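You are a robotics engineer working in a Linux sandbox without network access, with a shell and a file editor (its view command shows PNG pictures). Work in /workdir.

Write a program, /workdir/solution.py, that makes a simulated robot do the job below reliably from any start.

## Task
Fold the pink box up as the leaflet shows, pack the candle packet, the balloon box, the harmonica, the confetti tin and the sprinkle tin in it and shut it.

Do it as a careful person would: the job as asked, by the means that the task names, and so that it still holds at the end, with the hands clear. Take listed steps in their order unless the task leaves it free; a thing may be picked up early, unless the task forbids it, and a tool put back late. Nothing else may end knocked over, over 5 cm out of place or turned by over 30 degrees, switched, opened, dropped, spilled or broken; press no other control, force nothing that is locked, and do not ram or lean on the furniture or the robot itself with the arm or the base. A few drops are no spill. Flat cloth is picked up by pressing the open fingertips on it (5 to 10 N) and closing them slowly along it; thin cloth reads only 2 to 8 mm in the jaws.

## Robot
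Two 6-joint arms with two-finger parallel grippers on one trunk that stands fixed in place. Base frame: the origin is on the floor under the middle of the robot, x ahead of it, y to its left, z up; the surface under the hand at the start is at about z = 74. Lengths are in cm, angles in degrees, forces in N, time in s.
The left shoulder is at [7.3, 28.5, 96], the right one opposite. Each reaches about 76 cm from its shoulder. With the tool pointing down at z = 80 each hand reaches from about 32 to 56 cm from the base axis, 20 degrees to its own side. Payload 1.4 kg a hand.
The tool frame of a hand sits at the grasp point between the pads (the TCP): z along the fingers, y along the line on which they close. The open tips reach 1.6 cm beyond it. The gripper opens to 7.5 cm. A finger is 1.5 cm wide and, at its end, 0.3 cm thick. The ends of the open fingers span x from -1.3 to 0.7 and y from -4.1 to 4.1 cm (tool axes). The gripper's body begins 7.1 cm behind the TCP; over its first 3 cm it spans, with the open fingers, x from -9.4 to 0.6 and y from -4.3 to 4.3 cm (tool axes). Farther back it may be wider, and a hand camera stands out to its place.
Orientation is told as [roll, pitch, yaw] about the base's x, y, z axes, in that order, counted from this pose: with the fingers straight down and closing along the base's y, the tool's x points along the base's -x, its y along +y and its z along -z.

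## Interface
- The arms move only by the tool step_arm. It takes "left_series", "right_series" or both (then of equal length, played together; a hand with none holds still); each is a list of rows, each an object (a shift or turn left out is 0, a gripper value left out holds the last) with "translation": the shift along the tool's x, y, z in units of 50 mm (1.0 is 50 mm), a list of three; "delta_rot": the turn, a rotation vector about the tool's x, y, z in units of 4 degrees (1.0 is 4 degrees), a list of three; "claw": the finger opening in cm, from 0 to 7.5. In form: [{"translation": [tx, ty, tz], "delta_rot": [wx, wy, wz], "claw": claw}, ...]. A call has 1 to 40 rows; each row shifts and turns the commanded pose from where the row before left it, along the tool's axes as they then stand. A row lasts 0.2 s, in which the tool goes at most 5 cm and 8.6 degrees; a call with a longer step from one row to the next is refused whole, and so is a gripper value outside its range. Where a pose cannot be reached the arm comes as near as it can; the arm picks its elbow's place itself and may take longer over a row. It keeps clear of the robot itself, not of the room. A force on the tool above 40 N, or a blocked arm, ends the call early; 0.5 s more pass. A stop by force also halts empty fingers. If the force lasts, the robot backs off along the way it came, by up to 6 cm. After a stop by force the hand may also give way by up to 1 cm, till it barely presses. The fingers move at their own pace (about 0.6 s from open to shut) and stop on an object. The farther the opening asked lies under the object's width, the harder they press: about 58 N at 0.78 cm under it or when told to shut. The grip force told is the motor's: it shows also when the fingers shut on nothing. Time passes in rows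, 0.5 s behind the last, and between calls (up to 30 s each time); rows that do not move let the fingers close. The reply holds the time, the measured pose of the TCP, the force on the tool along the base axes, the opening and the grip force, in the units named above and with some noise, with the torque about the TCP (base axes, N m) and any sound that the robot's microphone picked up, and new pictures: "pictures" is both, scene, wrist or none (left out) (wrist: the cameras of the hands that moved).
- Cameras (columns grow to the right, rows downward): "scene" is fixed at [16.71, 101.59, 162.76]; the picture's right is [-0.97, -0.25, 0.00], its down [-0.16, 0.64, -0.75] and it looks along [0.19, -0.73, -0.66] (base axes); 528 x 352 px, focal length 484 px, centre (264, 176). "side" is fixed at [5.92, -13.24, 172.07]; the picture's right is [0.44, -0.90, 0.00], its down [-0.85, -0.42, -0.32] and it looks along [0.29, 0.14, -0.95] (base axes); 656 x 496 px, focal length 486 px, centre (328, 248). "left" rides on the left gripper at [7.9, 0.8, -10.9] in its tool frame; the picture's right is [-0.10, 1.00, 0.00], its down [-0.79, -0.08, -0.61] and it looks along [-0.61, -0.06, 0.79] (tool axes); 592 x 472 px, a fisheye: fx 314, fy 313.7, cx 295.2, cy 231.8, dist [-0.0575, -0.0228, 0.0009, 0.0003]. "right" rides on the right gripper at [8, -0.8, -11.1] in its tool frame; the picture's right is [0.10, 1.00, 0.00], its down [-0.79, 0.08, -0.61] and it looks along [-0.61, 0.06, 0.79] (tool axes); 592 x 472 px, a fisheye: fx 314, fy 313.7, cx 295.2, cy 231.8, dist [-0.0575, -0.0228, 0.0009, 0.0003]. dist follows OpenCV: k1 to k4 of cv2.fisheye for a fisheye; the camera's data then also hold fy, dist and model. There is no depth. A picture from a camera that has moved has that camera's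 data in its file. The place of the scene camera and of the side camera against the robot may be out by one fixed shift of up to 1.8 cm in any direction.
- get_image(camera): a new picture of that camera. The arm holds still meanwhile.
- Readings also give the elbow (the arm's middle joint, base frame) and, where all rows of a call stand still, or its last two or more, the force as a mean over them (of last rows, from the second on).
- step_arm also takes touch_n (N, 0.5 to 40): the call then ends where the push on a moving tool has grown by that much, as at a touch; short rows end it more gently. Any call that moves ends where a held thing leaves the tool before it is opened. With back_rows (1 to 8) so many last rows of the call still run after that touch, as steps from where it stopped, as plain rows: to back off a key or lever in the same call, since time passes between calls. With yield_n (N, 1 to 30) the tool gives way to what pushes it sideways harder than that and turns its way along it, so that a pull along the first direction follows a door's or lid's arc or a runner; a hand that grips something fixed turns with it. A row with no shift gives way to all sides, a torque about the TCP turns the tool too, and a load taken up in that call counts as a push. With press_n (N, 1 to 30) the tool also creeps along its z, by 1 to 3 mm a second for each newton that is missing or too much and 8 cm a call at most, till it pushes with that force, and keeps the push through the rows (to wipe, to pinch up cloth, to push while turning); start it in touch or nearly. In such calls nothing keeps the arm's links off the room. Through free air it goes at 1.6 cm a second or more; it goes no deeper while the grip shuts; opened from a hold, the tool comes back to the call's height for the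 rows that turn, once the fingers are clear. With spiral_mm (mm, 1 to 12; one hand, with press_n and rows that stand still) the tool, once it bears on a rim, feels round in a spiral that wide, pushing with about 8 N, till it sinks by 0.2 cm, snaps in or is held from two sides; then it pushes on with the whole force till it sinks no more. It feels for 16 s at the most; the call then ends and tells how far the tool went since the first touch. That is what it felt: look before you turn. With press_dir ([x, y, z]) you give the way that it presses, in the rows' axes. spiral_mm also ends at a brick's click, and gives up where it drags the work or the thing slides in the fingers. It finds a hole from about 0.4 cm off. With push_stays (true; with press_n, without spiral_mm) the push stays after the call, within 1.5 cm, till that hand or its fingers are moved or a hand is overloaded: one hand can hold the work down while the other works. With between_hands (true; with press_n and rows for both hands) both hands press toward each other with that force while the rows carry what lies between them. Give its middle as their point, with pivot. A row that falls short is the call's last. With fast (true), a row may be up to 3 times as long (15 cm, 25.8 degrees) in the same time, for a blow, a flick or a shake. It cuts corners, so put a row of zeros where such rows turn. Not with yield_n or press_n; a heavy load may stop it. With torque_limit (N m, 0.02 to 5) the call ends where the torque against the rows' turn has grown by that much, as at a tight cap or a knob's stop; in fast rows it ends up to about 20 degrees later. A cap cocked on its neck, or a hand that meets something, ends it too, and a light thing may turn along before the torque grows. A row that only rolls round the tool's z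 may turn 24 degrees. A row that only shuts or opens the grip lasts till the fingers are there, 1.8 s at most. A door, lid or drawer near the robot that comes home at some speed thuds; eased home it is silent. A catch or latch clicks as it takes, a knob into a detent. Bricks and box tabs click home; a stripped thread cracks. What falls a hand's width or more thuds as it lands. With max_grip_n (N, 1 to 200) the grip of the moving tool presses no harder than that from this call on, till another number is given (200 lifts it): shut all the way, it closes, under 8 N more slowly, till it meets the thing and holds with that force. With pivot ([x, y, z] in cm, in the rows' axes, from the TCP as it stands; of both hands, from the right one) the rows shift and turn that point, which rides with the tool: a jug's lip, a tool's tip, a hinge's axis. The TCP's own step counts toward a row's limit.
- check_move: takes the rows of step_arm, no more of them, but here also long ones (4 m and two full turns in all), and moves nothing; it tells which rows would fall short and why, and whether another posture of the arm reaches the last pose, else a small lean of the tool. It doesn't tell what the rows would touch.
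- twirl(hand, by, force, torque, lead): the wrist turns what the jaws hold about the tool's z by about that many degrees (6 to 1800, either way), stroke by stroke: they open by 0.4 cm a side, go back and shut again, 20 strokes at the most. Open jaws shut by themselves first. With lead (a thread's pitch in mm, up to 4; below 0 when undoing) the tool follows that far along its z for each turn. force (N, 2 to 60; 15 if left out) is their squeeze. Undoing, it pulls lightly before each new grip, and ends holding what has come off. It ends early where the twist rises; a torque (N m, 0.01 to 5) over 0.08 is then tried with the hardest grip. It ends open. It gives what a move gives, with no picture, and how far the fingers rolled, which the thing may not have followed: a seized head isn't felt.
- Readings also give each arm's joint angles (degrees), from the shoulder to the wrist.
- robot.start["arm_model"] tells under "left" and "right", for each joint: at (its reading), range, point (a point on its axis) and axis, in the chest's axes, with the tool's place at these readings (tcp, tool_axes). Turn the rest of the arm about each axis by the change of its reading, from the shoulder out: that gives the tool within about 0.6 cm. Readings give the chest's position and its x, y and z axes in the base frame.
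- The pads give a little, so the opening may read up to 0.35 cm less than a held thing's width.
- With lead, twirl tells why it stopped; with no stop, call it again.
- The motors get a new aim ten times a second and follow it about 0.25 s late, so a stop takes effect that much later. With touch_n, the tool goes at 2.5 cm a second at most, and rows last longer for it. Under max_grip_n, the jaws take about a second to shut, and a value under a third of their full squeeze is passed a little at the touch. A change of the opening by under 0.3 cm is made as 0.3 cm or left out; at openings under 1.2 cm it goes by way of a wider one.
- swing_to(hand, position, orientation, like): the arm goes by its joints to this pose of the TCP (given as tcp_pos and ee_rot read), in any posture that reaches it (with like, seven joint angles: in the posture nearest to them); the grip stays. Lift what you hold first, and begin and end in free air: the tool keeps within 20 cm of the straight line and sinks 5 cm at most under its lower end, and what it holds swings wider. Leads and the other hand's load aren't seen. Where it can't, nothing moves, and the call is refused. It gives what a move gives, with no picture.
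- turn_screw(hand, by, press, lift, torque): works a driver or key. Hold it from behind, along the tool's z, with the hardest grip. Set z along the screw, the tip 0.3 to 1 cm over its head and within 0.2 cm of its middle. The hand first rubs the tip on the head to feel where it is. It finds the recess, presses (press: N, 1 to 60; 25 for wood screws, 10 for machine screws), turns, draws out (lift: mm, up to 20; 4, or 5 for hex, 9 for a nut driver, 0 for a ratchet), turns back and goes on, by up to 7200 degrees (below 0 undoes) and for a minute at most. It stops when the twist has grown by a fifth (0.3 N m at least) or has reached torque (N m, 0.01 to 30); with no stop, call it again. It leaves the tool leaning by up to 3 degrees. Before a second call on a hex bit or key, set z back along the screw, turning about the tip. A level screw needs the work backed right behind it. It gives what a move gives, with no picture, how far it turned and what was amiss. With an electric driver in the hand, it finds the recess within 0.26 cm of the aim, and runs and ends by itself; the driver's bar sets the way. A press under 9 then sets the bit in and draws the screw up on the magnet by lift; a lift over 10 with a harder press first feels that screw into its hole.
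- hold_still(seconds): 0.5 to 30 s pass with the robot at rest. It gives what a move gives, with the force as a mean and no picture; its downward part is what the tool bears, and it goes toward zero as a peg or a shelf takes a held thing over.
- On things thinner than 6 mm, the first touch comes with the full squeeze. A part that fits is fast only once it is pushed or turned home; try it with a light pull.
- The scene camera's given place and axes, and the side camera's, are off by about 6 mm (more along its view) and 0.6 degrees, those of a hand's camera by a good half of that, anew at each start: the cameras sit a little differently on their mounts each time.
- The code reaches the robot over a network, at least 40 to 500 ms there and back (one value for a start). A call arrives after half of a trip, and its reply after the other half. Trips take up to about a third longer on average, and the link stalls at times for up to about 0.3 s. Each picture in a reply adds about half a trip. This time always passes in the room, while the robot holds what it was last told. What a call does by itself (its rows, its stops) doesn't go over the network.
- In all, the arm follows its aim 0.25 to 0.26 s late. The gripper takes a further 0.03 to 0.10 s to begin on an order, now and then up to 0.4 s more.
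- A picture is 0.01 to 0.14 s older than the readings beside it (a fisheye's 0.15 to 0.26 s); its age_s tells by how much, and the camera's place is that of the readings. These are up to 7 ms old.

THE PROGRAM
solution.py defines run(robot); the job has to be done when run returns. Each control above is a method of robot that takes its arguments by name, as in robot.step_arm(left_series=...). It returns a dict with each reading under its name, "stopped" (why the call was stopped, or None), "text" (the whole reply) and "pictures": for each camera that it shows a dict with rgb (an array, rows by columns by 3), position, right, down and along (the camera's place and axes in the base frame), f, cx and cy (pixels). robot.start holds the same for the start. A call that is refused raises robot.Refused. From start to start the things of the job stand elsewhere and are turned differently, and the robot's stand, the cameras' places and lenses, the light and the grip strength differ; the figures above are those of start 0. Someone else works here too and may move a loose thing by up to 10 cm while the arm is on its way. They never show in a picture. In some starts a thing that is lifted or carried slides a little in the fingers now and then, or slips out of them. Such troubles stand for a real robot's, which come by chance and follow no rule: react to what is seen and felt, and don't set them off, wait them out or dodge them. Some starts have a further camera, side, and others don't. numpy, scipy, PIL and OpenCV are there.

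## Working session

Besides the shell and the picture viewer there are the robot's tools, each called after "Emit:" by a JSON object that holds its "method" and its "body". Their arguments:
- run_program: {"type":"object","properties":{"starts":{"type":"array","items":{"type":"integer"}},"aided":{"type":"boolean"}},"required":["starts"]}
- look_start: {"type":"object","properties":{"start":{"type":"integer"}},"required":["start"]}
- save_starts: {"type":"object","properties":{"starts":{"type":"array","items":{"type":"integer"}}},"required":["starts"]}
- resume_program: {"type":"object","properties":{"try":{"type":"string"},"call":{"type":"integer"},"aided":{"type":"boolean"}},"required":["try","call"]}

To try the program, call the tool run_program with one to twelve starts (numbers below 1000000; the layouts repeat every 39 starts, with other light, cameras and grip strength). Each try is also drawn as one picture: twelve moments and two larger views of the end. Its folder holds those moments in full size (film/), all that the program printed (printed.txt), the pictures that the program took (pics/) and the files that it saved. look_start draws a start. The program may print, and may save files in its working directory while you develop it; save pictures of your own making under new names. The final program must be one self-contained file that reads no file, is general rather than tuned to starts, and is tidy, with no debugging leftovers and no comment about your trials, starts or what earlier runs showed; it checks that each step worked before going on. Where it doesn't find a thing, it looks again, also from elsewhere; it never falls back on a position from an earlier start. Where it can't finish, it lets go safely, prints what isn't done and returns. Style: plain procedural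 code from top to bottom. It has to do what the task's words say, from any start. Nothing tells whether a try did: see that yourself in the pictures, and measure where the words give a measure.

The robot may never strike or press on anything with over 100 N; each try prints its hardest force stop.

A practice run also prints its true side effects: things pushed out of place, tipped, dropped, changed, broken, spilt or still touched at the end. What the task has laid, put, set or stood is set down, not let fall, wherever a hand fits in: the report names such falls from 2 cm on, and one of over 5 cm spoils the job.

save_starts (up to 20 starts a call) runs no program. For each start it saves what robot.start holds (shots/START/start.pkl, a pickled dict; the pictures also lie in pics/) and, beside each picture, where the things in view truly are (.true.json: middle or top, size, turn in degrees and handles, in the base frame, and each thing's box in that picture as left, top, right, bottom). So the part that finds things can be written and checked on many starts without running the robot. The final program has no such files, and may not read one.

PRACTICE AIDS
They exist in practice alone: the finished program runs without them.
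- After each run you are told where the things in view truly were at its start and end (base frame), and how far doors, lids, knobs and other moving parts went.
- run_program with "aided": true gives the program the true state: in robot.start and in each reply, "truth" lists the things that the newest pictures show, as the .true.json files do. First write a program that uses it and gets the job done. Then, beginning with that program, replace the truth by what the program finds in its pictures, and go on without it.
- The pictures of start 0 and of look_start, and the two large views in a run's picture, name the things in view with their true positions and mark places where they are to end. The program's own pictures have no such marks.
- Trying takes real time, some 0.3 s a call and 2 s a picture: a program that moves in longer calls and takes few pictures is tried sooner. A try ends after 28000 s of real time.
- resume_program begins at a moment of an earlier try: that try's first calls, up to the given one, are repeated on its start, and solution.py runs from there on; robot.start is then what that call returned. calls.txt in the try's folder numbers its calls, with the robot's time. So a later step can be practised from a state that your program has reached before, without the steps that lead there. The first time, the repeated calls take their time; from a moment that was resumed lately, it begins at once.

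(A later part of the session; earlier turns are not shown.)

```bash
cd /workdir && sed -n 1,330p src/4_fold.py
```

```text
# ---------------------------------------------------------------- folding with one hand

WIDTH = {'sideL': 3.9, 'sideR': 3.9, 'wingL': 2.88, 'wingR': 2.88, 'flap': 3., 'hood': 4.38}


def tip(flip, y=0.):
    return np.array([-.2, y * flip, 1.6])


def jaws(K, rise, place, flip, y=0., lean=0.):
    """Pose with the jaws across the crease K and a fingertip at a place of its cross-section.

    The hand stands at the angle rise over the unfolded panel and leans along the crease by lean;
    y picks the fingertip: half the opening, negative for the inner one.
    """
    return K @ at(rx(rise - 90) @ ry(lean) @ rz(90 - 90 * flip) @ DOWN, place, tip(flip, y))


def corner(lean):
    """How much deeper than its middle the lower corner of a leaning fingertip lies."""
    return .85 * sin(abs(lean))


def come(hand, pose, claw, *panels, height=6., or_else=()):
    """Hovers over pose(), which follows the box, looks, and comes down to it."""
    for _ in range(3):
        first = pose()
        hover(hand, first, claw, height)
        look(hand, *panels, or_else=or_else)
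        if gap(first, pose())[0] < 2:
            break
    go(hand, shift(pose(), [0, 0, 1]))
    go(hand, pose(), step=.6)


def pin(K, flip, rise, claw, depth, z=.07, force=0., pull=0., step=.9, rows=1, grip=True):
    """Queues a pose of the left hand in which its inner fingertip presses the card at a depth behind the crease."""
    go('left', jaws(K, rise, [0, -depth, z], flip, -claw / 2), push=K[:3, :3] @ [0, -pull, -force], point=tip(flip, -claw / 2),
       claw=claw if grip else None, step=step, rows=rows)


def pin_force(name):
    """How hard to pin the card; near the shoulder the joints' friction adds much to the force that is read."""
    return np.interp(np.linalg.norm((crease(name)[:3, 3] - shoulder('left'))[:2]), (20, 34), (21, 26 if WIDTH[name] > 3.5 else 24))


def prise(name, flip, grip, level):
    """Gets a flat panel's edge off the table: the jaws squeeze it toward the crease and roll."""
    K, claw = crease(name), WIDTH[name] + 2.1
    force, pull = (31, 4) if name == 'flap' else (pin_force(name), 2)
    pin(K, flip, level, claw, 1.3, z=1)
    settle('left')
    pin(K, flip, level, claw, 1.3, step=.5)
    pin(K, flip, level, claw, 1.3, force=force, step=.5, rows=6)
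    send()
    pin(K, flip, level, claw - .9, 1., force=force, pull=pull, step=2, grip=False)
    go('left', push=None, claw=0)
    send(rest=4, max_grip_n=grip)
    rise = 122 if name == 'hood' else 114
    while rise > 100 and ease('left', jaws(K, rise, [0, -1, 0], flip, -claw / 2)) < 0:
        rise -= 2
    pin(K, flip, rise, opening('left'), 1., force=force, pull=pull, step=.4, rows=8, grip=False)
    arm['left']['claw'] = opening('left')
    pin(K, flip, rise, claw, 1., z=1.5, step=1)
    pin(K, flip, 90, 7.5, 2.4, z=2.5, step=2)
    send()
    go('left', rows=1)
    send(max_grip_n=200, rest=0)


def stroke(name, flip, peak):
    """Bends a raised panel further: the inner fingertip pins the card while the outer pad carries the edge round.

    The pad keeps the same spot on the edge all the way, since it would jam in sliding. Returns the angle aimed at.
    """
    K, width, start = crease(name), WIDTH[name], angle(name)
    steep = start > 55 and peak > 115
    over = .9 if steep else width * sin(start)
    lead = .25 if 18 < start and not steep else 0
    depth = 5.2 if steep else min(6.8 - width * cos(start), 3.5 if width < 3.5 else 3.)
    force = pin_force(name)

    def touch(a):
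        c = over - lead * min(1, (a - start) / 50)
        _, y, z = polar(width, a) + [0, depth - .3, -.27]
        rise = 90 + atan(z, y) - np.degrees(np.arcsin(min(c / np.hypot(y, z), 1)))
        if a < rise:
            return rise, np.sqrt(max(y * y + z * z - c * c, 0)) - .15
        _, y, z = polar(width - c, a) + [0, depth - .3, 0]
        return 90 + atan(z, y), np.hypot(y, z) - .15

    top = start
    while top < (peak if start > 18 or name == 'hood' else start + min(42, 28 + start)):
        rise, claw = touch(top + 1)
        if rise > 125 or ease('left', jaws(K, rise, [0, -depth, 0], flip, -claw / 2)) < 0:
            break
        top += 1
    wide = min(7.5, width * cos(start) + depth + .7 + steep)
    pin(K, flip, 88, wide, depth, z=1.5, step=2)
    pin(K, flip, 88, wide, depth, step=.5)
    pin(K, flip, 88, wide, depth, force=force, step=.5, rows=6)
    send()
    if steep:
        pin(K, flip, touch(start)[0], wide, depth, force=force)
    else:
        pin(K, flip, 88, depth - .45 + width * cos(start), depth, force=force, pull=3, step=.5, rows=2)
    for a in np.linspace(start, top, max(3, int((top - start) / 15)) + 1)[1:]:
        load = np.interp(a, (75, 120), (force, 17)) if peak > 115 else force
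        pin(K, flip, *touch(a), depth, force=load, pull=np.interp(a, (100, 160), (4, 0)))
    if top > 150:
        claw = touch(180)[1]
        for rise, z in ((90, .2), (87, .1), (86.5, .05)):
            go('left', jaws(K, rise, [0, -depth, z], flip, -claw / 2), push=[0, 0, -20], point=tip(flip), claw=claw, step=.9, rows=2)
    for a in np.arange(top, 95, -22)[1:]:
        pin(K, flip, *touch(a), depth, force=load)
    pin(K, flip, touch(min(top, 110))[0], 7.5, depth, force=load, rows=4)
    pin(K, flip, 90, 7.5, depth, z=1.5, step=1)
    pin(K, flip, 90, 7.5, depth, z=2.5, step=2)
    send()
    return top


def bending_ease(name, flip):
    upright, *tilted = (ease('left', jaws(crease(name), rise, [0, y, z], flip)) for rise, y, z in ((88, 1.4, 2.5), (106, -1, 0), (120, -1, 0)))
    return min(upright, tilted[0]) + max(tilted[1], 0) / 5


def best_flip(name):
    return max((1, -1), key=lambda flip: bending_ease(name, flip))


def bend(name, peak, goal, place=None):
    """Bends a panel of the flat blank up, stroke by stroke, till it rests at the angle goal; the box is kept near place."""
    if place:
        bring(*place)
    flip, grips = best_flip(name), cycle({'flap': (24, 28, 20), 'hood': (19, 23, 16)}.get(name, (17, 21, 14)))
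    levels = cycle((86.5, 86.5, 83, 89.5))
    peaks = cycle(peak + np.array([2, 5, 8, 11]) if name == 'flap' else [peak])

    def ready():
        return jaws(crease(name), 90, [0, -2.4, 2.5], flip, -3.75)

    def done():
        if gap(arm['left']['aim'], ready())[0] > 3.5:
            come('left', ready, 7.5, height=4)
            send()
        look('left', name)
        return angle(name) >= goal

    def action():
        if place and np.linalg.norm(world['box'][:2, 3] - place) > 4:
            bring(*place)
        elif angle(name) < 4:
            prise(name, flip, next(grips), next(levels))
        else:
            stroke(name, flip, next(peaks) if angle(name) > 35 else peak)

    insist(f'folding the {name}', done, action, tries=14)
    lift_off('left', 5)


def carry(name, box):
    """Slides the box to another place, holding it by a raised side."""
    rise = min(90, angle(name) + 33)
    claw = min(5.6, 3.9 * sin(max(rise - angle(name), 0)) + 2.6)
    deep = .7 + claw * cos(rise) / sin(rise) / 1.5

    def grip(flip, off=0., out=deep, K=None):
        return jaws(crease(name) if K is None else K, rise, polar(out, rise, off), flip)

    there = box @ inv(world['box']) @ crease(name)
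    flip, _ = choose('left', lambda flip, _: [grip(flip), grip(flip, K=there)], (0,))
    come('left', lambda: grip(flip, claw / 2 - .9, 4.5), claw, height=3)
    go('left', grip(flip, claw / 2 - .9), step=1.2)
    go('left', grip(flip, .3), claw=1.6, step=.4)
    go('left', grip(flip), claw=0)
    wait('left', 2)
    send()
    if not .03 < opening('left') < 1:
        raise Trouble('the side is not between the fingers')
    world['box'] = box
    go('left', grip(flip), push=[0, 0, -1], step=2, rows=3)
    wait('left', 2)
    go('left', grip(flip, claw / 2 - .9, deep + .2), claw=claw, step=1, rows=3)
    go('left', above('left', grip(flip, claw / 2 - .9, 5), 2.5))
    send()
    look('left', name)


def bring(x, y, yaw=0, within=2.):
    """Puts the box at a place unless it is there already; taking hold of a low side shoves it, which is allowed for."""
    box, name = frame(rz(yaw), [x, y, TABLE]), 'sideL' if angle('sideL') > 25 else 'sideR'
    miss = -crease(name)[:3, 1] * np.interp(angle(name), (30, 55), (2.3, 0))

    def action():
        aim = shift(box, -miss)
        carry(name, aim)
        miss[:] = np.clip(world['box'] - aim, -2.5, 2.5)[:3, 3]

    insist('moving the box', lambda: gap(box, world['box'])[0] < within and gap(box, world['box'])[1] < 3 * within, action)


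def sweep_ear(end):
    """Swings a front ear in: one fingertip pins the floor near its corner and the other goes round it."""
    sx, name = (-1 if end == 'L' else 1), 'front ear' + end

    def pose(heading, claw, flip, z=0.):
        out = np.array([sx * cos(heading), -sin(heading), 0])
        K = world['box'] @ frame(np.c_[np.cross(out, [0, 0, 1]), out, [0, 0, 1]], [sx * 7.45, -4.33, .2 + z])
        return jaws(K, 94, [0, 0, 0], flip, -claw / 2)

    flip, _ = choose('left', lambda flip, _: [pose(heading, 4, flip) for heading in (38, 100)], (0,))
    come('left', lambda: pose(38, 7.5, flip), 7.5)
    go('left', push=[0, 0, -25], point=tip(flip, -3.75), step=.5, rows=3)
    send()
    for heading, claw in ((48, 6.), (65, 5.), (85, 3.5), (100, 2.), (100, .8)):
        go('left', pose(heading, claw, flip), push=[0, 0, -25], point=tip(flip, -claw / 2), claw=claw, step=.5)
    send()
    go('left', pose(100, 6, flip), push=[0, 0, -25], point=tip(flip, -3), claw=6, step=.9, rows=3)
    go('left', pose(100, 6, flip, 1), step=1)
    go('left', pose(100, 6, flip, 7))
    send()
    look('left', name)


# ---------------------------------------------------------------- the front wall, with both hands

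SPRUNG = {'front': 52, 'top': 38, 'inner': 56, 'sideL': 67, 'sideR': 67, 'front earL': 75, 'front earR': 75}
FRONT_FLIP, FRONT_LEAN = -1, 30


def swing(hand, K, pose, point, goal, force, skew, stride=18):
    """Pushes a panel round its crease; pose(a) puts the finger on it at angle a, and the push grows while the panel lags."""
    def spoke(T):
        return put(inv(K) @ T, point)[1:]

    grid = np.arange(goal - 160, goal + 40, 5.)
    table = np.degrees(np.unwrap([np.arctan2(*spoke(pose(a))[::-1]) for a in grid]))

    def reached():
        return float(np.interp((atan(*spoke(where(hand))[::-1]) - table[20] + 180) % 360 - 180 + table[20], table, grid))

    now, push = reached(), force / 2
    for k in range(18):
        aim = min(goal, now + (stride if k else stride / 2))
        direction = polar(-push * np.tan(np.radians(skew(now))), np.interp((now + aim) / 2, grid, table), -push)
        go(hand, pose(aim), push=K[:3, :3] @ direction, point=point, step=.6, rows=4)
        send(may_stall=True)
        now = reached()
        if now > goal - 4:
            break
        lag = 1.5 * np.radians(aim - now) * np.hypot(*spoke(where(hand)))
        push = float(np.clip(push + (0 if k else force / 2) + np.clip(lag, -.7, 1.3), 0, 14))
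    return now


def anchor():
    """The left hand pins the back of the floor."""
    def pose(flip, lean):
        return jaws(world['box'] @ frame(rz(180), [0, 4.5, THICK]), 118, [0, 0, .15], flip, 0, lean)

    way = choose('left', lambda flip, lean: [pose(flip, lean)], (20, 30))
    come('left', lambda: pose(*way), 0, 'front')
    go('left', push=[0, 0, -22], step=.5, rows=3)
    send()


def front_jaws(rise, y, z, claw, side=1):
    """Pose of the right hand with its outer (side 1) or inner fingertip at a place before the front crease."""
    return jaws(crease('front'), rise, np.r_[0, y, z] + polar(corner(FRONT_LEAN), rise), FRONT_FLIP, side * claw / 2, FRONT_LEAN)


def front_step(rise, y, z, pull=0., lift=0., claw=7.5, side=1, **options):
    go('right', front_jaws(rise, y, z, claw, side), push=crease('front')[:3, :3] @ [0, -pull, lift],
       point=tip(FRONT_FLIP, side * claw / 2), claw=claw, step=.6, **options)


def raise_front():
    """The right hand's outer finger lifts the front wall, then holds it upright while the inner one pins the floor."""
    come('right', lambda: front_jaws(58, 7.4, 1., 7.5), 7.5)
    if angle('front') < 35:
        front_step(58, 5.6, .25)
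        settle('right')
        front_step(58, 4.3, .15)
        front_step(58, 4.3, .15, pull=5)
        send()
        swing('right', crease('front'), lambda a: front_jaws(58 + a / 4, *polar(4.2, a)[1:], 7.5), tip(FRONT_FLIP, 3.75),
              82, 4.5, lambda a: 45 + a / 6)
        for a in (55, 28):
            front_step(58 + a / 4, *polar(4.3, a + 2)[1:])
    extra = np.zeros(6)
    for rise, y, z, pull, lift, claw in ((66, 4.2, .7, 0, 0, 7.5), (70, 2.3, .7, 0, 0, 7.5), (82, 1.9, 1.1, 3, 1.5, 7.5),
                                         (90, 1., 1.3, 5, 1, 6.4), (91, .05, 1., 6, 0, 5.4), (91, .05, .3, 6, 0, 5.4)):
        front_step(rise, y, z, pull, lift, claw, more=extra)
        send()
        extra = extra + .6 * lack('right')
    front_step(91, -5.35, .13, 6, -17, 5.4, -1, more=extra, rows=4)
    front_step(91, -5.35, .13, 0, -17, 5.4, -1, rows=2)
    send()
    world['angles'].update({'front': 87, 'sideL': 53, 'sideR': 54, 'front earL': 105, 'front earR': 105})


def stand_near_side():
    """Stands the near side upright, so that its ear snaps under the wall top."""
    def pose(y, z=2.):
        return jaws(crease('sideL', 3.5), 90, [0, y, z], 1, 0, 45)

    come('left', lambda: pose(1.8), 4.6)
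    settle('left')
    go('left', pose(-1.9), claw=3.6, step=.4, push=crease('sideL')[:3, :3] @ [0, -2, 0])
    wait('left', 2)
    go('left', pose(.6, 2.5), claw=4, step=.6)
    go('left', pose(1., 7))
    send()
    world['angles'].update({'sideL': 77, 'front earL': 94})


def stand_far_side():
    """Stands the far side upright likewise, with one fingertip on the floor."""
    def pose(claw, z=.13):
        return jaws(crease('sideR', -2.5), 92, [0, -4.2, z + corner(30)], -1, -claw / 2, -30)

    def press(claw, pull=0., **options):
        go('left', pose(claw), push=crease('sideR')[:3, :3] @ [0, -pull, -22], point=tip(-1, -claw / 2), claw=claw, **options)

    come('left', lambda: pose(7.5, 1), 7.5, 'sideL')
    settle('left')
    go('left', pose(7.5), step=.5)
```

```bash
cd /workdir && sed -n 330,615p src/4_fold.py; cat src/6_main.py
```

```text
    go('left', pose(7.5), step=.5)
    press(7.5, step=.5, rows=4)
    press(4.3, 3, step=.4)
    send()
    press(7.5, 3, step=.8, rows=3)
    lift_off('left')
    world['angles'].update({'sideR': 79, 'front earR': 93})
    look('left', 'sideR')


def roll_hood():
    """The left fingertip rolls the inner wall over the ears, till the right hand's inner finger can take it."""
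    K = crease('front') @ frame(p=[-6, -.15, 4.1])

    def pose(a, rise=None, by=(0, 0, 0)):
        place = polar(np.interp(a, (130, 170), (3.3, 2.9)), a) + by
        return jaws(K, rise or np.interp(a, (130, 180, 265), (152, 145, 139)), place, -1, 0, -3)

    go('left', pose(110, 152, [0, -5, 4]), claw=0, joint=True)
    go('left', pose(118, 152, [0, 0, 1.3]), step=1.5)
    settle('left')
    go('left', pose(125, 152), step=.5)
    send()
    return swing('left', K, pose, tip(-1), 222, 5, lambda a: max(10, 165 - a), stride=16)


def squeeze_front():
    """The right hand takes the inner wall over from the left one and closes it on the front wall."""
    go('left', push=None, more=-.45 * arm['left']['sag'], rows=3)
    send()
    for claw in (5.4, 3.2):
        front_step(90, .1, .7, claw=claw, rows=4)
        send()
    go('left', step=1, rows=2)
    go('left', shift(arm['left']['aim'], [0, 0, 4]))
    send()
    for claw in (2.4, 1.7, 1.2, .9):
        front_step(90, .1, .7, claw=claw, rows=2)
    send()
    go('right', claw=0)
    wait('right', 3)
    send(max_grip_n=45)
    world['angles'].update({**LOCKED, 'top': 72, 'inner': 106})


def catch_tabs():
    """The left fingertip bears on the wall top while the right hand eases its grip, so that the tabs drop into their slots."""
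    def pose(z):
        return jaws(crease('front', -6), 150, [0, -.35, WALL + .55 + z], -1, 0, -3)

    go('left', pose(1.5))
    look('left')
    go('left', pose(1))
    settle('left')
    go('left', pose(0), step=.3)
    go('left', push=[0, 0, -13], rows=6)
    send(may_stall=True)
    go('right', push=[0, 0, -20], rows=5)
    for grip in (45, 24, 14, 9, 6):
        go('right', push=None, claw=0, rows=2)
        send(max_grip_n=grip)
    go('right', rows=3)
    go('right', claw=7.5, step=1, rows=6)
    wait('right', 2)
    send(max_grip_n=200)
    lift_off('right', 7)
    aside('right')
    lift_off('left', 4)


def press_home():
    """Presses the top of the front wall till the tabs click into their slots."""
    def pose(flip, z=0.):
        return jaws(crease('front') @ frame(rz(90), [0, -.45, WALL + .1]), 90, [0, 0, z], flip)

    flip, _ = choose('left', lambda flip, _: [pose(flip)], (0,))
    come('left', lambda: pose(flip, 1.4), 0, or_else=[SPRUNG])
    if angle('inner') < 80:
        raise Trouble('the tabs have not caught')
    settle('left')
    go('left', pose(flip), step=.3)
    for force in (10, 20, 30):
        go('left', push=[0, 0, -force], rows=4)
    send()
    lift_off('left')
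    world['angles'].update(LOCKED)
    look('left', or_else=[SPRUNG])
    world['pressed'] = True


def lock_front():
    if angle('inner') < 80:
        anchor()
        raise_front()
        lift_off('left')
        stand_near_side()
        stand_far_side()
        roll_hood()
        squeeze_front()
        catch_tabs()
    press_home()


# ---------------------------------------------------------------- the back wall and the lid

def side_grip(flip, out=0.):
    return jaws(crease('sideR', 1.7 + out), 90, [0, 0, 3.1 + out], flip, 0, 45 if flip < 0 else 37)


def hold_side(flip):
    """The right hand takes the far side near the front and holds the box down; with flip 1 it is clear of the lid's way."""
    come('right', lambda: side_grip(flip, 1.5), 3., height=4)
    settle('right')
    go('right', side_grip(flip), step=.6)
    go('right', claw=0)
    wait('right', 3)
    send()
    if not .03 < opening('right') < 1:
        raise Trouble('the side is not between the fingers')
    go('right', push=[0, 0, -10], rows=3)
    send()


def free_side(flip):
    go('right', rows=3)
    go('right', claw=2.5)
    wait('right', 2)
    go('right', side_grip(flip, 1.8), step=1)
    go('right', shift(side_grip(flip, 3), -5 * world['box'][:3, 1]))
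    send()


def tuck_ear(end):
    """Folds a back ear flat against its side, so that it springs back no further than square."""
    sx, name = (-1 if end == 'L' else 1), 'back ear' + end
    start = angle(name) - 38

    def pose(a, flip, lean, z=2.3):
        return jaws(world['box'] @ frame(rz(90), [sx * (9.65 - 2.9 * sin(a)), 6.33 + 2.9 * cos(a), z]), 90, [0, 0, 0], flip, 0, lean)

    way = choose('left', lambda *way: [pose(start, *way, 9), pose(start, *way), pose(90, *way), pose(155, *way)], (0, 15, -15) if end == 'L' else (0, 15, 25, 35))
    come('left', lambda: pose(start, *way), 0)
    settle('left')
    axes = world['box'][:3, :3]
    for a in np.linspace(start, 150, 9)[1:]:
        go('left', pose(a, *way), step=1., push=axes @ [-sx * cos(a), -sin(a), 0])
    go('left', pose(157, *way), push=axes @ [sx * 2.5, 0, 0], rows=2)
    send()
    go('left', pose(140, *way), rows=2)
    go('left', pose(140, *way, 9))
    go('left', claw=7.5, rows=3)
    wait('left', 2)
    look('left', name)


def lid_pose(total):
    """The lid's pose when it has turned by so much in all: the back wall stands up first."""
    back = min(total, 88)
    return world['box'] @ folded({'back': back, 'lid': total - back})['lid']


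def lid_turn():
    return angle('back') + angle('lid')


def lift_lid():
    """Raises back wall and lid by a wing, far enough for a finger to get under them."""
    def pose(total, flip, z=1.1):
        return jaws(lid_pose(total) @ frame(rz(90), [-9.22, 17.5, 0]), 90, [0, 0, z], flip, 0, 35)

    flip, _ = choose('left', lambda flip, _: [pose(total, flip) for total in (0, 30, 56)], (0,))
    come('left', lambda: pose(lid_turn(), flip), 3)
    settle('left')
    go('left', claw=0)
    wait('left', 4)
    send(max_grip_n=20)
    for total in np.linspace(lid_turn(), 56, 11)[1:]:
        go('left', pose(total, flip), step=1.5, push=lid_pose(total)[:3, 2] * 1.5)
    for total in (49, 42, 35):
        go('left', pose(total, flip), step=1.5)
    go('left', claw=3)
    wait('left', 2)
    go('left', pose(35, flip, 7))
    send(max_grip_n=200)
    world['angles'].update(back=12)
    look('left', 'back')


def lid_finger(total, flip, lean, off=0.):
    """Pose of the left hand with its fingertips on the outside of the lid, near the flap."""
    rise, inward = np.interp(total, (30, 170), (55, 63)), np.interp(total, (100, 140), (2.3, 3))
    place = put(inv(world['box']) @ lid_pose(total), [0, 23, 0]) - polar(inward, max(total, rise + 23), -.3 - off)
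    return jaws(world['box'], rise, place, flip, 0, lean)


def push_lid(goal, last):
    """Puts a finger behind the lid and pushes it round to goal. Returns the flip and lean, which serve up to last."""
    way = choose('left', lambda *way: [lid_finger(total, *way) for total in (lid_turn(), goal, last)], (0, 15, -15, 30, -30))
    come('left', lambda: lid_finger(lid_turn(), *way, 2.5), 0)
    go('left', lid_finger(lid_turn(), *way, 1), step=1.5)
    for total in np.linspace(lid_turn(), goal, int((goal - lid_turn()) / 10) + 2)[1:]:
        go('left', lid_finger(total, *way), push=lid_pose(total)[:3, 2] * 2, step=1.2)
    send()
    return way


def stand_lid():
    """Creases the back wall and the lid, and lets them spring back to where they rest."""
    way = push_lid(115, 115)
    for total in (110, 90, 70, 55):
        go('left', lid_finger(total, *way), step=1.5)
    go('left', lid_finger(55, *way, 3))
    lift_off('left')
    go('left', claw=7.5, rows=3)
    world['angles'].update(back=42, lid=7)
    look('left', 'back')


def horn(rise, flip, depth=.8, by=(0, 0, 0)):
    """Pose and opening of the right hand with its inner finger hooked over the front wall like a shoehorn."""
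    claw = (.8 * cos(rise) + .93) / sin(rise) + .2
    return jaws(world['box'] @ frame(rz(180), [0, -5.85, 4.18]), rise, polar(-depth, rise) + by, flip, -claw / 2), claw


def hook_front():
    flip, _ = choose('right', lambda flip, _: [horn(38, flip)[0], horn(68, flip)[0]], (0,))
    come('right', lambda: horn(38, flip, by=(0, 3, 1.5))[0], horn(38, flip)[1], height=3)
    go('right', horn(38, flip, by=(0, .7, .4))[0], step=1)
    settle('right')
    go('right', horn(38, flip, by=(0, -.3, .3))[0], step=.4)
    send()
    world['box'] = shift(world['box'], .15 * world['box'][:3, 1])
    go('right', horn(38, flip)[0], rows=3)
    send()
    return flip


def shut_lid():
    """The left hand lowers the lid while the right one guides the flap in behind the front wall."""
    def lower(total, down, back=.3, rows=3):
        go('left', shift(lid_finger(total, *way), back * world['box'][:3, 1]), push=[0, 0, -down], step=.8, rows=rows)
        send()

    def guide(rise):
        pose, claw = horn(rise, flip)
        go('right', pose, push=2 * world['box'][:3, 1], point=(0, 0, -2), claw=claw, step=.5, rows=3)
        send()

    def stuck():
        return (where('left') - arm['left']['aim'])[2, 3]

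    hold_side(1)
    way = push_lid(142, 175)
    free_side(1)
    lower(150, 1, 0)
    world['angles'].update(back=86, lid=64)
    flip = hook_front()
    lower(156, 1, 0)
    for rise in (48, 58, 68):
        guide(rise)
    for total in (158, 163, 168, 172, 174):
        lower(total, 2.5)
        if stuck() > .7 and total < 165:
            guide(77)
            lower(total + 2, 2.5)
        elif stuck() > 2:
            break
        elif total == 168:
            guide(68)
    last = total if stuck() > 2 else 180
    lower(last - 6, 2)
    go('right', horn(60, flip, depth=-.7)[0], claw=2.2, step=.5, rows=4)
    go('right', horn(60, flip, depth=-4)[0])
    send()
    if last == 180:
        lower(180, 3)
        lower(180, 7)
    for total in (180, 177, 172, 165, 155, 135, 115, 95):
        if total <= last:
            lower(total, 0, rows=2)
    go('left', lid_finger(95, *way, 3))
    lift_off('left')
    go('right', claw=7.5)
    lift_off('right', 5)
    world['angles'].update(back=40, lid=42)
    look('right', 'back', 'lid', or_else=[{'back': 87, 'lid': 95, 'flap': 84}])


# ---------------------------------------------------------------- the job

LEFT_SPOT, MIDDLE_SPOT = 27., 14.


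def prepare():
    begin()
    find_blank()
    aside('right')
    survey('left')
    survey('right')
    scan_table(THINGS, 5)
    world['room'] = table_room()
    world['lane'] = choose_lane()


def choose_lane():
    """The x at which the box is folded: near 40, with room on the table all along."""
    return max(np.arange(36, 47.), key=lambda x: min(12, *(room_at(x + 3, y) for y in range(0, 44, 4))) - abs(x - 40) / 10)


def raise_sides():
    first = max(('sideL', 'sideR'), key=lambda name: bending_ease(name, best_flip(name)) + 2 * (name == 'sideL'))
    if bending_ease(first, best_flip(first)) < 16:
        bend(first, 110, 29)
        bring(float(np.clip(world['box'][0, 3], world['lane'], 44)), LEFT_SPOT, within=3)
    bend(first, 110, 53)
    if first == 'sideL':
        bend('sideR', 110, 53, (min(world['lane'], 39), LEFT_SPOT))
    else:
        bend('sideL', 110, 53, (max(world['lane'], 42), LEFT_SPOT - 3))


def fold_front_ears():
    bring(world['lane'], LEFT_SPOT)
    for end in 'LR':
        insist('folding a front ear', lambda: angle('front ear' + end) > 55, lambda: sweep_ear(end))


def crease_hood():
    bend('hood', 114, 45, (world['lane'], LEFT_SPOT))


def close_front():
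    bring(min(world['lane'], 40), MIDDLE_SPOT)
    world['places'].append(world['box'])
    survey('left', VIEWS[1:4])
    survey('right')
    world['pressed'] = False
    insist('locking the front wall', lambda: angle('inner') > 80 and world['pressed'], lock_front, tries=3)


def crease_lid():
    for name, peak, goal in (('flap', 104, 53), ('wingL', 160, 87), ('wingR', 160, 87)):
        bend(name, peak, goal, (world['lane'], MIDDLE_SPOT))


def raise_back():
    bring(min(world['lane'], 40), MIDDLE_SPOT)
    aside('left')
    hold_side(-1)
    for end in 'RL':
        insist('folding a back ear', lambda: angle('back ear' + end) > 85, lambda: tuck_ear(end))
    lift_lid()
    stand_lid()
    free_side(-1)


def place_box():
    aside('right')
    bring(min(world['lane'], 42), 2.5, 10)
    aside('left')


def pack_all():
    for name in THINGS:
        pack(name)


def shut():
    insist('shutting the lid', lambda: lid_turn() > 170, shut_lid)
    for hand in HANDS:
        aside(hand)


STEPS = [prepare, clear_way, raise_sides, fold_front_ears, crease_hood, close_front, crease_lid, raise_back, place_box, pack_all, shut]


def run(the_robot):
    global robot
    robot = the_robot
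    try:
        for step in STEPS:
            step()
    except (Trouble, Unfinished) as why:
        recover()
        print(f'Not done: {why}')
```

```bash
cd /workdir && cat src/5_items.py src/9_dev.py
```

```text
# ---------------------------------------------------------------- the things to pack

# Length, width and height of each thing, and its place on the box's floor.
THINGS = {'candle packet': ((7., 4., 1.7), (3.6, -1.75)), 'balloon box': ((5., 4.5, 1.8), (-5.6, 1.9)),
          'harmonica': ((7., 2.5, 1.7), (-4.7, -2.55)), 'confetti tin': ((4.4, 4.4, 1.7), (4.7, 3.)),
          'sprinkle tin': ((4., 4., 1.8), (-.3, 3.5))}
SCANS = [('right', 46, -16, 22), ('right', 30, -24, 0), ('right', 50, 0, 32), ('left', 47, 22, 25), ('left', 30, 18, 0),
         ('left', 50, 5, 35), ('right', 32, -4, 0), ('right', 56, -28, 35), ('right', 42, -34, 10)]
LOW, HIGH = 2.6, 5.1        # carrying heights over the other things and over the walls


def footprint(name):
    half = np.array(THINGS[name][0][:2]) / 2
    return half * AROUND / (1 if 'tin' in name else np.abs(AROUND).max(1, keepdims=True))


def distance_to(name, T, points):
    """How far points of the table lie outside a thing's footprint."""
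    local = np.abs((points - T[:2, 3]) @ T[:2, :2])
    half = np.array(THINGS[name][0][:2]) / 2
    return np.linalg.norm(local, axis=-1) - half[0] if 'tin' in name else (local - half).max(-1)


def fit_thing(name, blob, viewer):
    """Lays a thing's silhouette round a blob of points at the height of its top; returns its pose and the misfit."""
    level, reach = TABLE + 1.75, (blob @ AROUND.T).max(0)
    floor = TABLE + THICK * on_floor(blob.mean(0))
    heights = [THINGS[name][0][2]] + [0.] * (name != 'harmonica')
    body = np.concatenate([at_height(footprint(name), z) for z in heights])

    def errors(x):
        rays = put(frame(rz(x[2]), [x[0], x[1], floor]), body) - viewer
        shadow = viewer[:2] + rays[:, :2] * (level - viewer[2]) / rays[:, 2:]
        return np.r_[(shadow @ AROUND.T).max(0) + x[3] - reach, 2 * x[3]]

    side = cv2.minAreaRect(blob.astype(np.float32))[2]
    best = min((least_squares(errors, [*blob.mean(0), yaw, 0], loss='soft_l1', f_scale=.1, x_scale=[1, 1, 20, 1])
                for yaw in (side, side + 90)), key=lambda fit: fit.cost)
    yaw = 0 if 'tin' in name else (best.x[2] + 90) % 180 - 90
    return frame(rz(yaw), [*best.x[:2], floor]), np.sqrt(np.mean(best.fun ** 2)) + abs(best.x[3]) / 3


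def find_things(picture, camera):
    """The things that show whole in a picture, each told by its colour and its size."""
    step, found = .125, {}
    red, blue, light = np.moveaxis(from_above(picture, camera, picture['hues'], TABLE + 1.75, step), -1, 0)
    hue, strong = atan(blue, red), np.hypot(red, blue) > .24
    white = (np.abs(red - .04) < .16) & (np.abs(blue + .04) < .15) & (light > .7)
    masks = {'candle packet': (blue - red > .44) & (blue > .015), 'balloon box': strong & (hue > -68) & (hue < -25),
             'confetti tin': strong & (hue < -118) & (blue < -.17), 'sprinkle tin': strong & (hue > -108) & (hue < -72),
             'harmonica': white}
    for name, mask in masks.items():
        mask = cv2.medianBlur((mask & (light > .12)).astype(np.uint8), 3)
        joined = mask if name == 'harmonica' else cv2.dilate(mask, np.ones((5, 5), np.uint8))
        _, labels, stats, _ = cv2.connectedComponentsWithStats(joined)
        area, fits = np.prod(THINGS[name][0][:2]) / step ** 2, []
        for k in np.nonzero((stats[:, 4] > .5 * area) & (stats[:, 4] < 3 * area))[0]:
            blob = np.argwhere((labels == k) & ((mask > 0) | white)) * step + MAP_CORNER
            if mask[labels == k].sum() > .25 * area:
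                fits.append(fit_thing(name, blob, camera[:3, 3]))
        fits = [(T, error) for T, error in fits if error < .4 and plausible(name, T, picture, camera, found)]
        if fits:
            found[name] = min(fits, key=lambda fit: fit[1])[0]
    return found


def plausible(name, T, picture, camera, found):
    """Whether a find is in clear and steep view, lies on the table or in the box, and is not the label of another thing."""
    x, y, z = camera[:3, 3] - T[:3, 3]
    top, around = (project(picture, camera, put(T, at_height(footprint(name) + more * AROUND, z))) for more, z in ((0, 1.7), (1.5, 0)))
    ground = sample(picture['teal'], around, 0) + (sample(picture['evidence'], around, 0) > 0)
    others = {**world['things'], **found} if name == 'harmonica' else {}
    return (atan(z, np.hypot(x, y)) > 28 and ground.mean() > .25 and sample(picture['clear'], top, 0).mean() > .8
            and all(distance_to(thing, U, T[:2, 3]) > 0 for thing, U in others.items() if thing != name))


def on_floor(place):
    x, y, _ = put(inv(world['box']), [*place[:2], TABLE])
    return abs(x) < 9 and abs(y) < 6.3


def note_things(picture, hand):
    """Notes the things that a picture shows and returns their names."""
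    found = find_things(picture, eye(hand))
    world['things'].update(found)
    return set(found)


def scan_table(wanted, least=1):
    """Pictures the table from one place after another till the wanted things are found; notes where the table is."""
    wanted, last = set(wanted), None
    for count, (hand, *view) in enumerate(SCANS, 1):
        if last and last != hand:
            aside(last)
        picture, last = overview(hand, *view), hand
        wanted -= note_things(picture, hand)
        world['table'] = np.maximum(world.get('table', 0), from_above(picture, eye(hand), picture['teal'], TABLE, 1.))
        if count >= least and not wanted:
            break
    aside(last)
    if wanted:
        raise Unfinished('finding the ' + ' and the '.join(wanted))


def table_room():
    """For each square centimetre of the map, how far it is from the table's edge and from all that stands on the table."""
    free = (world['table'] > .5).astype(np.uint8)
    for points in [card_points()] + [put(T, at_height(footprint(name), 0)) for name, T in world['things'].items()]:
        hull = cv2.convexHull(np.round(points[:, :2] - MAP_CORNER).astype(np.int32)[:, ::-1])
        cv2.fillPoly(free, [hull], 1)
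    free = cv2.morphologyEx(np.pad(free, 4), cv2.MORPH_CLOSE, np.ones((5, 5), np.uint8))
    return cv2.distanceTransform(free, cv2.DIST_L2, 5)[4:-4, 4:-4]


def room_at(x, y):
    return float(map_coordinates(world['room'], [[x - MAP_CORNER[0]], [y - MAP_CORNER[1]]], order=1)[0])


def holds(name, skews):
    """Ways to hold a thing, the plainest first: the tool's pose in the thing's frame and the width between the fingers."""
    length, width, _ = THINGS[name][0]
    axes = range(0, 360, 15) if 'tin' in name else (0, 180) if length > 6 else (0, 90, 180, 270)
    ways = [(axis, skew, lean, back) for axis in axes for skew in ((0,) if 'tin' in name else skews)
            for lean in (20, 28, 10, 0, 35, 42, 47, 50, -15, -30) for back in (0, .6 if 'tin' in name else 1.3)]
    for axis, skew, lean, back in sorted(ways, key=lambda way: abs(way[1]) + abs(way[2] - 20) + 25 * way[3]):
        hold = at(tool(axis + skew, lean), [-back * cos(axis), -back * sin(axis), .25 + corner(lean)], tip(1))
        yield hold, (length if axis % 180 else width) / cos(skew) + 1.5 * sin(abs(skew))


def obstacles(name):
    """Points of the raised card and of the other things."""
    card = card_points()
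    return np.concatenate([card[card[:, 2] > TABLE + 1]] + [put(T, at_height(footprint(thing), z))
                          for thing, T in world['things'].items() if thing != name for z in (.9, 1.8)])


def free_at(hand, pose, claw, points, least):
    """Whether a hand reaches a pose with so much ease, and meets none of the points there."""
    for T in (pose, shift(pose, [0, 0, HIGH])):
        if ease(hand, T) < least or trunk_room(hand, joints_of(hand, T)) < 1.3:
            return False
    x, y, z = put(inv(pose), points).T
    up, out = 1.6 - z, np.abs(y) - claw / 2
    fingers = np.max([-up, up - 8.7, -out, out - .3 - .42 * up, x - .7, -1.3 - up - x], 0)
    body = np.linalg.norm(balls(hand, joints_of(hand, pose))[7:-2, None] - points, axis=2) - RADII[7:-2, None]
    return min(fingers.min(), body.min()) > 0


def plan_move(name, T, targets, hand='right', skews=(0,), least=6, points=None):
    """A hold that serves where a thing lies and at one of the targets, given as places and headings of the hand; or None."""
    points = obstacles(name) if points is None else points
    for hold, width in holds(name, skews):
        start = T @ hold
        if free_at(hand, start, min(7.5, width + (.9 if on_floor(T[:3, 3]) else 2)), points, least):
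            for place, heading in targets:
                end = frame(rz(heading - yaw_of(hold @ frame(DOWN))), place) @ hold
                if free_at(hand, end, width + .3, points[:1] + 99 if on_floor(place) else points, least) and ease(hand, blend(start, end, .5)) > 0:
                    return hand, hold, width, end
    return None


def slot(name):
    """Where a thing belongs in the box, with the headings of the hand that leave the fingers room there."""
    place = put(world['box'], [*THINGS[name][1], THICK])
    return [(place, yaw_of(world['box']) + heading) for heading in ((75, 85, 65) if name == 'confetti tin' else (0,))]


def plan_staging(name):
    """A move that takes a thing to a free spot on the right, from where it can be packed."""
    spots = [np.array([x, y, TABLE]) for x in np.arange(26, 54, 2.) for y in np.arange(-38, -13, 2.) if room_at(x, y) > 5.5
             and all(np.hypot(x - T[0, 3], y - T[1, 3]) > 9 for thing, T in world['things'].items() if thing != name)]
    spots.sort(key=lambda place: abs(np.linalg.norm((place - shoulder('right'))[:2]) - 38) / 2 + np.linalg.norm(place - world['things'][name][:3, 3]) / 4)
    for hand, least in (('right', 6), ('left', 6), ('right', 0), ('left', 0)):
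        targets = [(place, bearing(hand, place) + more) for more in (0, 25, -25) for place in spots[::2]]
        plan = plan_move(name, world['things'][name], targets, hand, (0, 12, -12, 22, -22, 32, -32), least)
        if plan:
            return plan
    return None


def move_thing(name, planner):
    """Picks a thing up and sets it down as the planner says."""
    plan = planner()
    for attempt in range(4):
        if plan is None:
            raise Trouble(f'there is no way to take the {name}')
        hand, hold, width, end = plan
        start = world['things'][name] @ hold
        if attempt and gap(arm[hand]['aim'], shift(start, [0, 0, 5.5]))[0] < 2.5:
            break
        hover(hand, start, 7.5, 5.5)
        if name not in note_things(take(hand), hand):
            scan_table([name])
        plan = planner()
    else:
        raise Trouble(f'the {name} is not where it was seen')
    inside = on_floor(start[:3, 3])
    go(hand, shift(start, [0, 0, HIGH if inside else 2.2]), claw=min(7.5, width + (1 if inside else 2.4)))
    settle(hand)
    go(hand, start, step=.8)
    go(hand, claw=0)
    wait(hand, 5)
    send(max_grip_n=12)
    if not THINGS[name][0][1] - .6 < opening(hand) < width + .5:
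        raise Trouble(f'the {name} is not between the fingers')
    world['carrying'] = True
    go(hand, shift(start, [0, 0, HIGH if inside else LOW]), step=1.5)
    if on_floor(end[:3, 3]) and not inside:
        x, y, _ = put(inv(world['box']), end[:3, 3])
        go(hand, shift(end, world['box'][:3, :3] @ [0, -12.5 - y, LOW]), step=2.5)
        go(hand, shift(end, world['box'][:3, :3] @ [0, -11 - y, HIGH]), step=1.5)
    go(hand, shift(end, [0, 0, HIGH if inside or on_floor(end[:3, 3]) else LOW]), step=2.5)
    settle(hand)
    go(hand, end, step=.7)
    send(rest=2)
    world['carrying'] = False
    world['things'][name] = end @ inv(hold)
    go(hand, claw=opening(hand) + (.8 if on_floor(end[:3, 3]) else 2))
    wait(hand, 2)
    go(hand, shift(end, [0, 0, 2.2]), step=.8)
    go(hand, shift(end, [0, 0, 6.5]))
    go(hand, claw=7.5)
    wait(hand, 2)
    send(max_grip_n=200)
    note_things(take(hand), hand)
    if hand == 'left':
        aside(hand)


def clear_way():
    """Moves the things that lie where the box is to be folded."""
    def in_way():
        names = [name for name, T in world['things'].items() if T[1, 3] > -10.5]
        return sorted(names, key=lambda name: -np.linalg.norm(world['things'][name][:3, 3] - shoulder('right')))

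    def action():
        name = next((name for name in in_way() if plan_staging(name)), in_way()[0])
        move_thing(name, lambda: plan_staging(name))

    insist('clearing the table', lambda: not in_way(), action, tries=9)
    aside('right')


def pack(name):
    def planner():
        return plan_move(name, world['things'][name], slot(name), least=3) or plan_staging(name)

    insist(f'packing the {name}', lambda: np.linalg.norm(world['things'][name][:3, 3] - slot(name)[0][0]) < 1.5,
           lambda: move_thing(name, planner), tries=5)


# ================================================================ DEV ONLY
import pickle, os, time, traceback
np.set_printoptions(precision=1, suppress=True, linewidth=200, legacy='1.25')
NAME = {'sideL': 'left side', 'sideR': 'right side', 'front earL': 'left front ear', 'front earR': 'right front ear', 'back earL': 'left back ear',
        'back earR': 'right back ear', 'front': 'front wall', 'top': 'wall top', 'inner': 'inner wall', 'back': 'back wall', 'lid': 'lid',
        'flap': 'lid flap', 'wingL': 'left lid wing', 'wingR': 'right lid wing'}
SHORT = {n: n.replace('front ear', 'fe').replace('back ear', 'be').replace('side', 's').replace('wing', 'w').replace('front', 'fr').replace('inner', 'in') for n in NAME}


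class Rec:
    def __init__(s, r):
        s.angles = {}; s.r, s.start, s.Refused, s.n, s.f, s.truth = r, r.start, r.Refused, 0, open('log.pkl', 'wb'), r.start.get('truth')

    def note(s, *what):
        pickle.dump(what, s.f); s.f.flush()

    def __getattr__(s, name):
        def call(**k):
            rep = getattr(s.r, name)(**k); s.n += 1
            s.truth = rep.get('truth') or s.truth
            s.angles.update(true_angles())
            s.note('call', s.n, name, k, {a: b for a, b in rep.items() if a != 'pictures'})
            if rep.get('heard'): log(f"<{rep['heard']}>")
            if rep.get('stopped'): log(f"<STOP {s.n} {rep['stopped'][:70]}>")
            return rep
        return call


def log(*a):
    print(*a, end=' ', file=LOG, flush=True)


def truth():
    return {t['name'].replace('pink box ', ''): t for t in robot.truth or []}


def true_box():
    b = truth().get('pink box')
    return b and frame(rz(b['yaw']), [*b['centre'][:2], TABLE])


def true_angles():
    t = truth()
    return {n: t[m]['now'] for n, m in NAME.items() if m in t}


def snap(kind, hand, names, picture, **more):
    robot.note(kind, robot.n, hand, names, dict(eye=eye(hand), tool=where(hand), box=world['box'].copy(), angles=dict(world['angles']), claw=opening(hand),
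               other=where(other(hand)), other_claw=opening(other(hand)), gauge=world.get('gauge'), truth=robot.truth, lens=arm[hand]['lens'], step=world.get('step'), **more))


def true_look(hand, *names, **k):
    send()
    picture = take(hand); snap('look', hand, names, picture)
    if true_box() is not None:
        world['box'] = world['gauge'] @ true_box()
    world['angles'].update(robot.angles)
    names = [k for m in names for k in (('top',) if m == 'hood' else (m,))]; b = truth().get('pink box')
    log(f"[{robot.n}", *[f"{SHORT[k]}={true_angles()[k]:.0f}" if k in true_angles() else SHORT[k] + '?' for k in names],
        '?' if not b else '@%.0f,%.0f/%.0f' % (*b['centre'][:2], b['yaw']) + (f" tilt{b['tilt']}" if b['tilt'] > 1 else '') + ']')


_look, _take = look, take
def take(hand):
    picture = _take(hand)
    if 'looking' in world: snap('look', hand, world['looking'][0], picture, real=1, or_else=world['looking'][1])
    return picture


def look(hand, *names, or_else=()):
    world['looking'] = names, or_else; send(); n = robot.n
    try: _look(hand, *names, or_else=or_else)
    except Trouble: log('[LOST', *world['quality'], ']'); raise
    finally: del world['looking']
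    t = true_angles(); B = true_box(); names = [('top' if m == 'hood' else m) for m in names]; o = []
    for k in PANELS:
        off = k in t and abs(t[k] - angle(k)) > (3 if k in names else 9)
        if k in names or off: o.append(f'{SHORT[k]}={angle(k):.0f}' + (f'({t[k]:.0f})' if off else ''))
    e = 0 if B is None else np.linalg.norm((world['gauge'] @ B - world['box'])[:2, 3]); h, m = world['quality']
    place = '@%.0f,%.0f/%.0f' % (*world['box'][:2, 3], yaw_of(world['box']))
    o += [place] * (place != world.get('told')) + ['e%.1f' % e] * int(e > .55) + [f'q{h}/{m}'] * int(h < 2 * m) + ['again'] * (robot.n > n + 1); world['told'] = place
    if o: log(f'[{robot.n}', ' '.join(o) + ']')


def true_find_blank():
    world['box'] = true_box(); world['places'] = [world['box']]
    x = world['box'][0, 3]; world['lane'] = float(max(min(x + 3, 40), 37, x - 10.5))


_calibrate = calibrate
def calibrate():
    _calibrate()
    if true_box() is not None: world['gauge'] = world['box'] @ inv(true_box())
    log('c')


_note_things = note_things
def note_things(picture, hand):
    snap('things', hand, (), picture) if 'box' in world else None
    before = dict(world['things']); r = _note_things(picture, hand); t = truth()
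    if world['step'] != 'prepare':
        log('(' + ' '.join(f"{n[:3]}" + ('' if n not in t else '%.1f' % np.linalg.norm(world['things'][n][:2, 3] - put(world.get('gauge', np.eye(4)), t[n]['centre'])[:2])) for n in r) + ')')
    return r


WATCHING = []
def traced(fn):
    def wrap(*a, **k):
        log(fn.__name__ + ('' if not a or not isinstance(a[0], str) else '(' + a[0] + ')'))
        on = fn.__name__ in WATCH
        if not DRY and not any(arm[h]['rows'] for h in HANDS) and fn.__name__ not in ('swing', 'recover'): save(f'{robot.n}_{fn.__name__}')
        if on: WATCHING.append(fn.__name__)
        try: r = fn(*a, **k)
        finally:
            if on: WATCHING.pop()
        if isinstance(r, float): log(f'>{r:.0f}')
        return r
    wrap.__name__ = fn.__name__
    return wrap


_send = send
def send(*a, **k):
    hands = [h for h in HANDS if arm[h]['rows']]
    if not (WATCHING and hands) or DRY: return _send(*a, **k)
    _send(*a, **k); h = hands[0]; robot.get_image(camera=SPY or h); t = true_angles(); b = truth().get('pink box'); n = world['now']
    B = world['gauge'] @ true_box() if b else world['box']
    log(f"\n  <{robot.n}", *[f"{SHORT[k]}={t[k]:.0f}" for k in SHOW if k in t], '' if not b else '@%.1f,%.1f/%.0f t%d' % (*b['centre'][:2], b['yaw'], b['tilt']),
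        h[0], put(inv(B) @ where(h), [0, 0, 1.6]), 'F', -np.round(B[:3, :3].T @ n[h + '_contact_force']), 'w%.1f>' % n[h + '_grip_width'])


for _n in 'shut_lid prise stroke carry sweep_ear anchor raise_front stand_near_side stand_far_side roll_hood squeeze_front catch_tabs press_home hold_side free_side tuck_ear lift_lid stand_lid push_lid recover swing move_thing scan_table hook_front'.split():
    if _n in globals(): globals()[_n] = traced(globals()[_n])


def save(name):
    pickle.dump((arm, {**world, 'now': {k: v for k, v in world['now'].items() if k != 'pictures'}}, robot.n), open(name + '.ck', 'wb'))


def restore(path):
    a, w, robot.n = pickle.load(open('/workdir/runs/' + path + '.ck', 'rb'))
    arm.update(a); world.update(w)
    if 'left_tcp_pos' in robot.start: world['now'] = robot.start


def run(the_robot):
    global robot, LOG
    LOG = open('trace.txt', 'w'); robot = Rec(the_robot); steps = STEPS
    names = [s.__name__ for s in STEPS]
    if RESUME:
        restore(RESUME); tag = RESUME.split('/')[1]
        steps = STEPS[names.index(tag) + 1:] if tag in names else ([first] if 'first' in globals() else []) + STEPS[names.index(world['step']) + ('first' in globals()):]
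    try:
        for step in steps:
            world['step'] = step.__name__; log(f'\n{step.__name__.upper()} {robot.n}:'); step(); send(); save(step.__name__)
            if step.__name__ == UNTIL: break
        print('end', robot.n, {SHORT[k]: round(v) for k, v in world['angles'].items()})
    except (Trouble, Unfinished) as why:
        log('\nFAILED', why, [f.name for f in traceback.extract_tb(why.__traceback__)][1:]); print('FAILED in', world['step'], robot.n, str(why)[:100])
        if not DRY: recover()
DRY = False
_print = print
def print(*a, **k):
    (_print if 'file' in k or a[0] == 'end' or a[0] == 'FAILED in' else lambda *a: log('{', str(a[0])[:90], '}'))(*a, **k)
```

```bash
cd /workdir && cat tools/tr.sh tools/mont.py tools/sol.py tools/lg.py tools/ed.py; ls runs/118_start27 runs/118_start27/pics; cat runs/118_start27/trace.txt; cat tmp/room.py
```

```text
#!/bin/bash
# tr.sh RUN [pattern]: traces of all starts of a run
for d in /workdir/runs/$1_*; do echo "== ${d##*/}"; grep -E "${2:-.}" $d/trace.txt | sed -E 's/( recover)+/ recover/g; s/ c( c)+/ c+/g' | cut -c1-${3:-1500}; done
import sys,glob,os
from PIL import Image,ImageDraw
def mont(files,cols,out='/workdir/tmp/a.png',scale=1.0,crop=None):
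    ims=[Image.open(f).convert('RGB') for f in files]
    if crop: ims=[i.crop(crop) for i in ims]
    ims=[i.resize((int(i.width*scale),int(i.height*scale)),Image.LANCZOS) for i in ims]
    w=max(i.width for i in ims);h=max(i.height for i in ims)
    W=Image.new('RGB',(w*cols,h*((len(ims)+cols-1)//cols)))
    for k,(i,f) in enumerate(zip(ims,files)):
        ImageDraw.Draw(i).text((3,3),os.path.basename(f),fill=(255,255,0));W.paste(i,(w*(k%cols),h*(k//cols)))
    W.save(out)
if __name__=='__main__':
    mont(sys.argv[3:],int(sys.argv[1]),scale=float(sys.argv[2]))
"""import the current sources as a module (no dev part)"""
import glob,types,numpy as np
M=types.ModuleType('sol');exec(compile(''.join(open(f).read() for f in sorted(glob.glob('/workdir/src/[1-8]_*.py'))),'sol','exec'),M.__dict__)
np.set_printoptions(precision=1,suppress=True,linewidth=200,legacy='1.25')
import pickle
def load(path):
    out=[]
    with open('/workdir/runs/'+path+'/log.pkl','rb') as f:
        while True:
            try: out.append(pickle.load(f))
            except EOFError: return out
def sub(f,*pairs):
    f='/workdir/src/'+f if '/' not in f else f
    s=open(f).read()
    for a,b in zip(pairs[::2],pairs[1::2]):
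        assert s.count(a)==1,(f,a,s.count(a)); s=s.replace(a,b)
    open(f,'w').write(s)
def cut(f,a,b,new):
    """replace from marker a up to marker b"""
    f='/workdir/src/'+f if '/' not in f else f
    s=open(f).read();i=s.index(a);j=s.index(b,i+1) if b else len(s)
    open(f,'w').write(s[:i]+new+s[j:])
runs/118_start27:
calls.txt
film
film.png
log.pkl
pics
printed.txt
solution.py
trace.txt

runs/118_start27/pics:
000_left.json
000_left.png
000_right.json
000_right.png
000_scene.json
000_scene.png
000_side.json
000_side.png
004_left.json
004_left.png
007_left.json
007_left.png
011_left.json
011_left.png
013_left.json
013_left.png
016_left.json
016_left.png
019_left.json
019_left.png
022_left.json
022_left.png
024_left.json
024_left.png

PREPARE 0: c 
FAILED the left hand has not seen enough of the blank ['prepare', 'survey'] recover import sys,pickle,cv2;sys.path.insert(0,'/workdir/tools')
from sol import *
ims=[]
for s in sys.argv[2:]:
    a,w,n=pickle.load(open(f'runs/{sys.argv[1]}_start{s}/prepare.ck','rb'))
    im=np.dstack([w['table']*255,np.clip(w['room']*15,0,255),w['room']*0]).astype(np.uint8)
    im[int(w['lane']-10),:]=(0,0,255);im[0::10,::2]=200
    im=cv2.resize(im[::-1,::-1],None,fx=3,fy=3,interpolation=0);cv2.putText(im,f"{s} lane {w['lane']}",(5,15),0,.5,(255,255,255));ims.append(im)
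while len(ims)%4: ims.append(ims[0]*0)
cv2.imwrite('tmp/a.png',np.vstack([np.hstack(ims[i:i+4]) for i in range(0,len(ims),4)]))
```

```bash
cd /workdir && python tools/mont.py 4 .5 runs/118_start27/pics/0{04,07,11,13,16,19,22,24}_left.png
```

```text
(no output)
```

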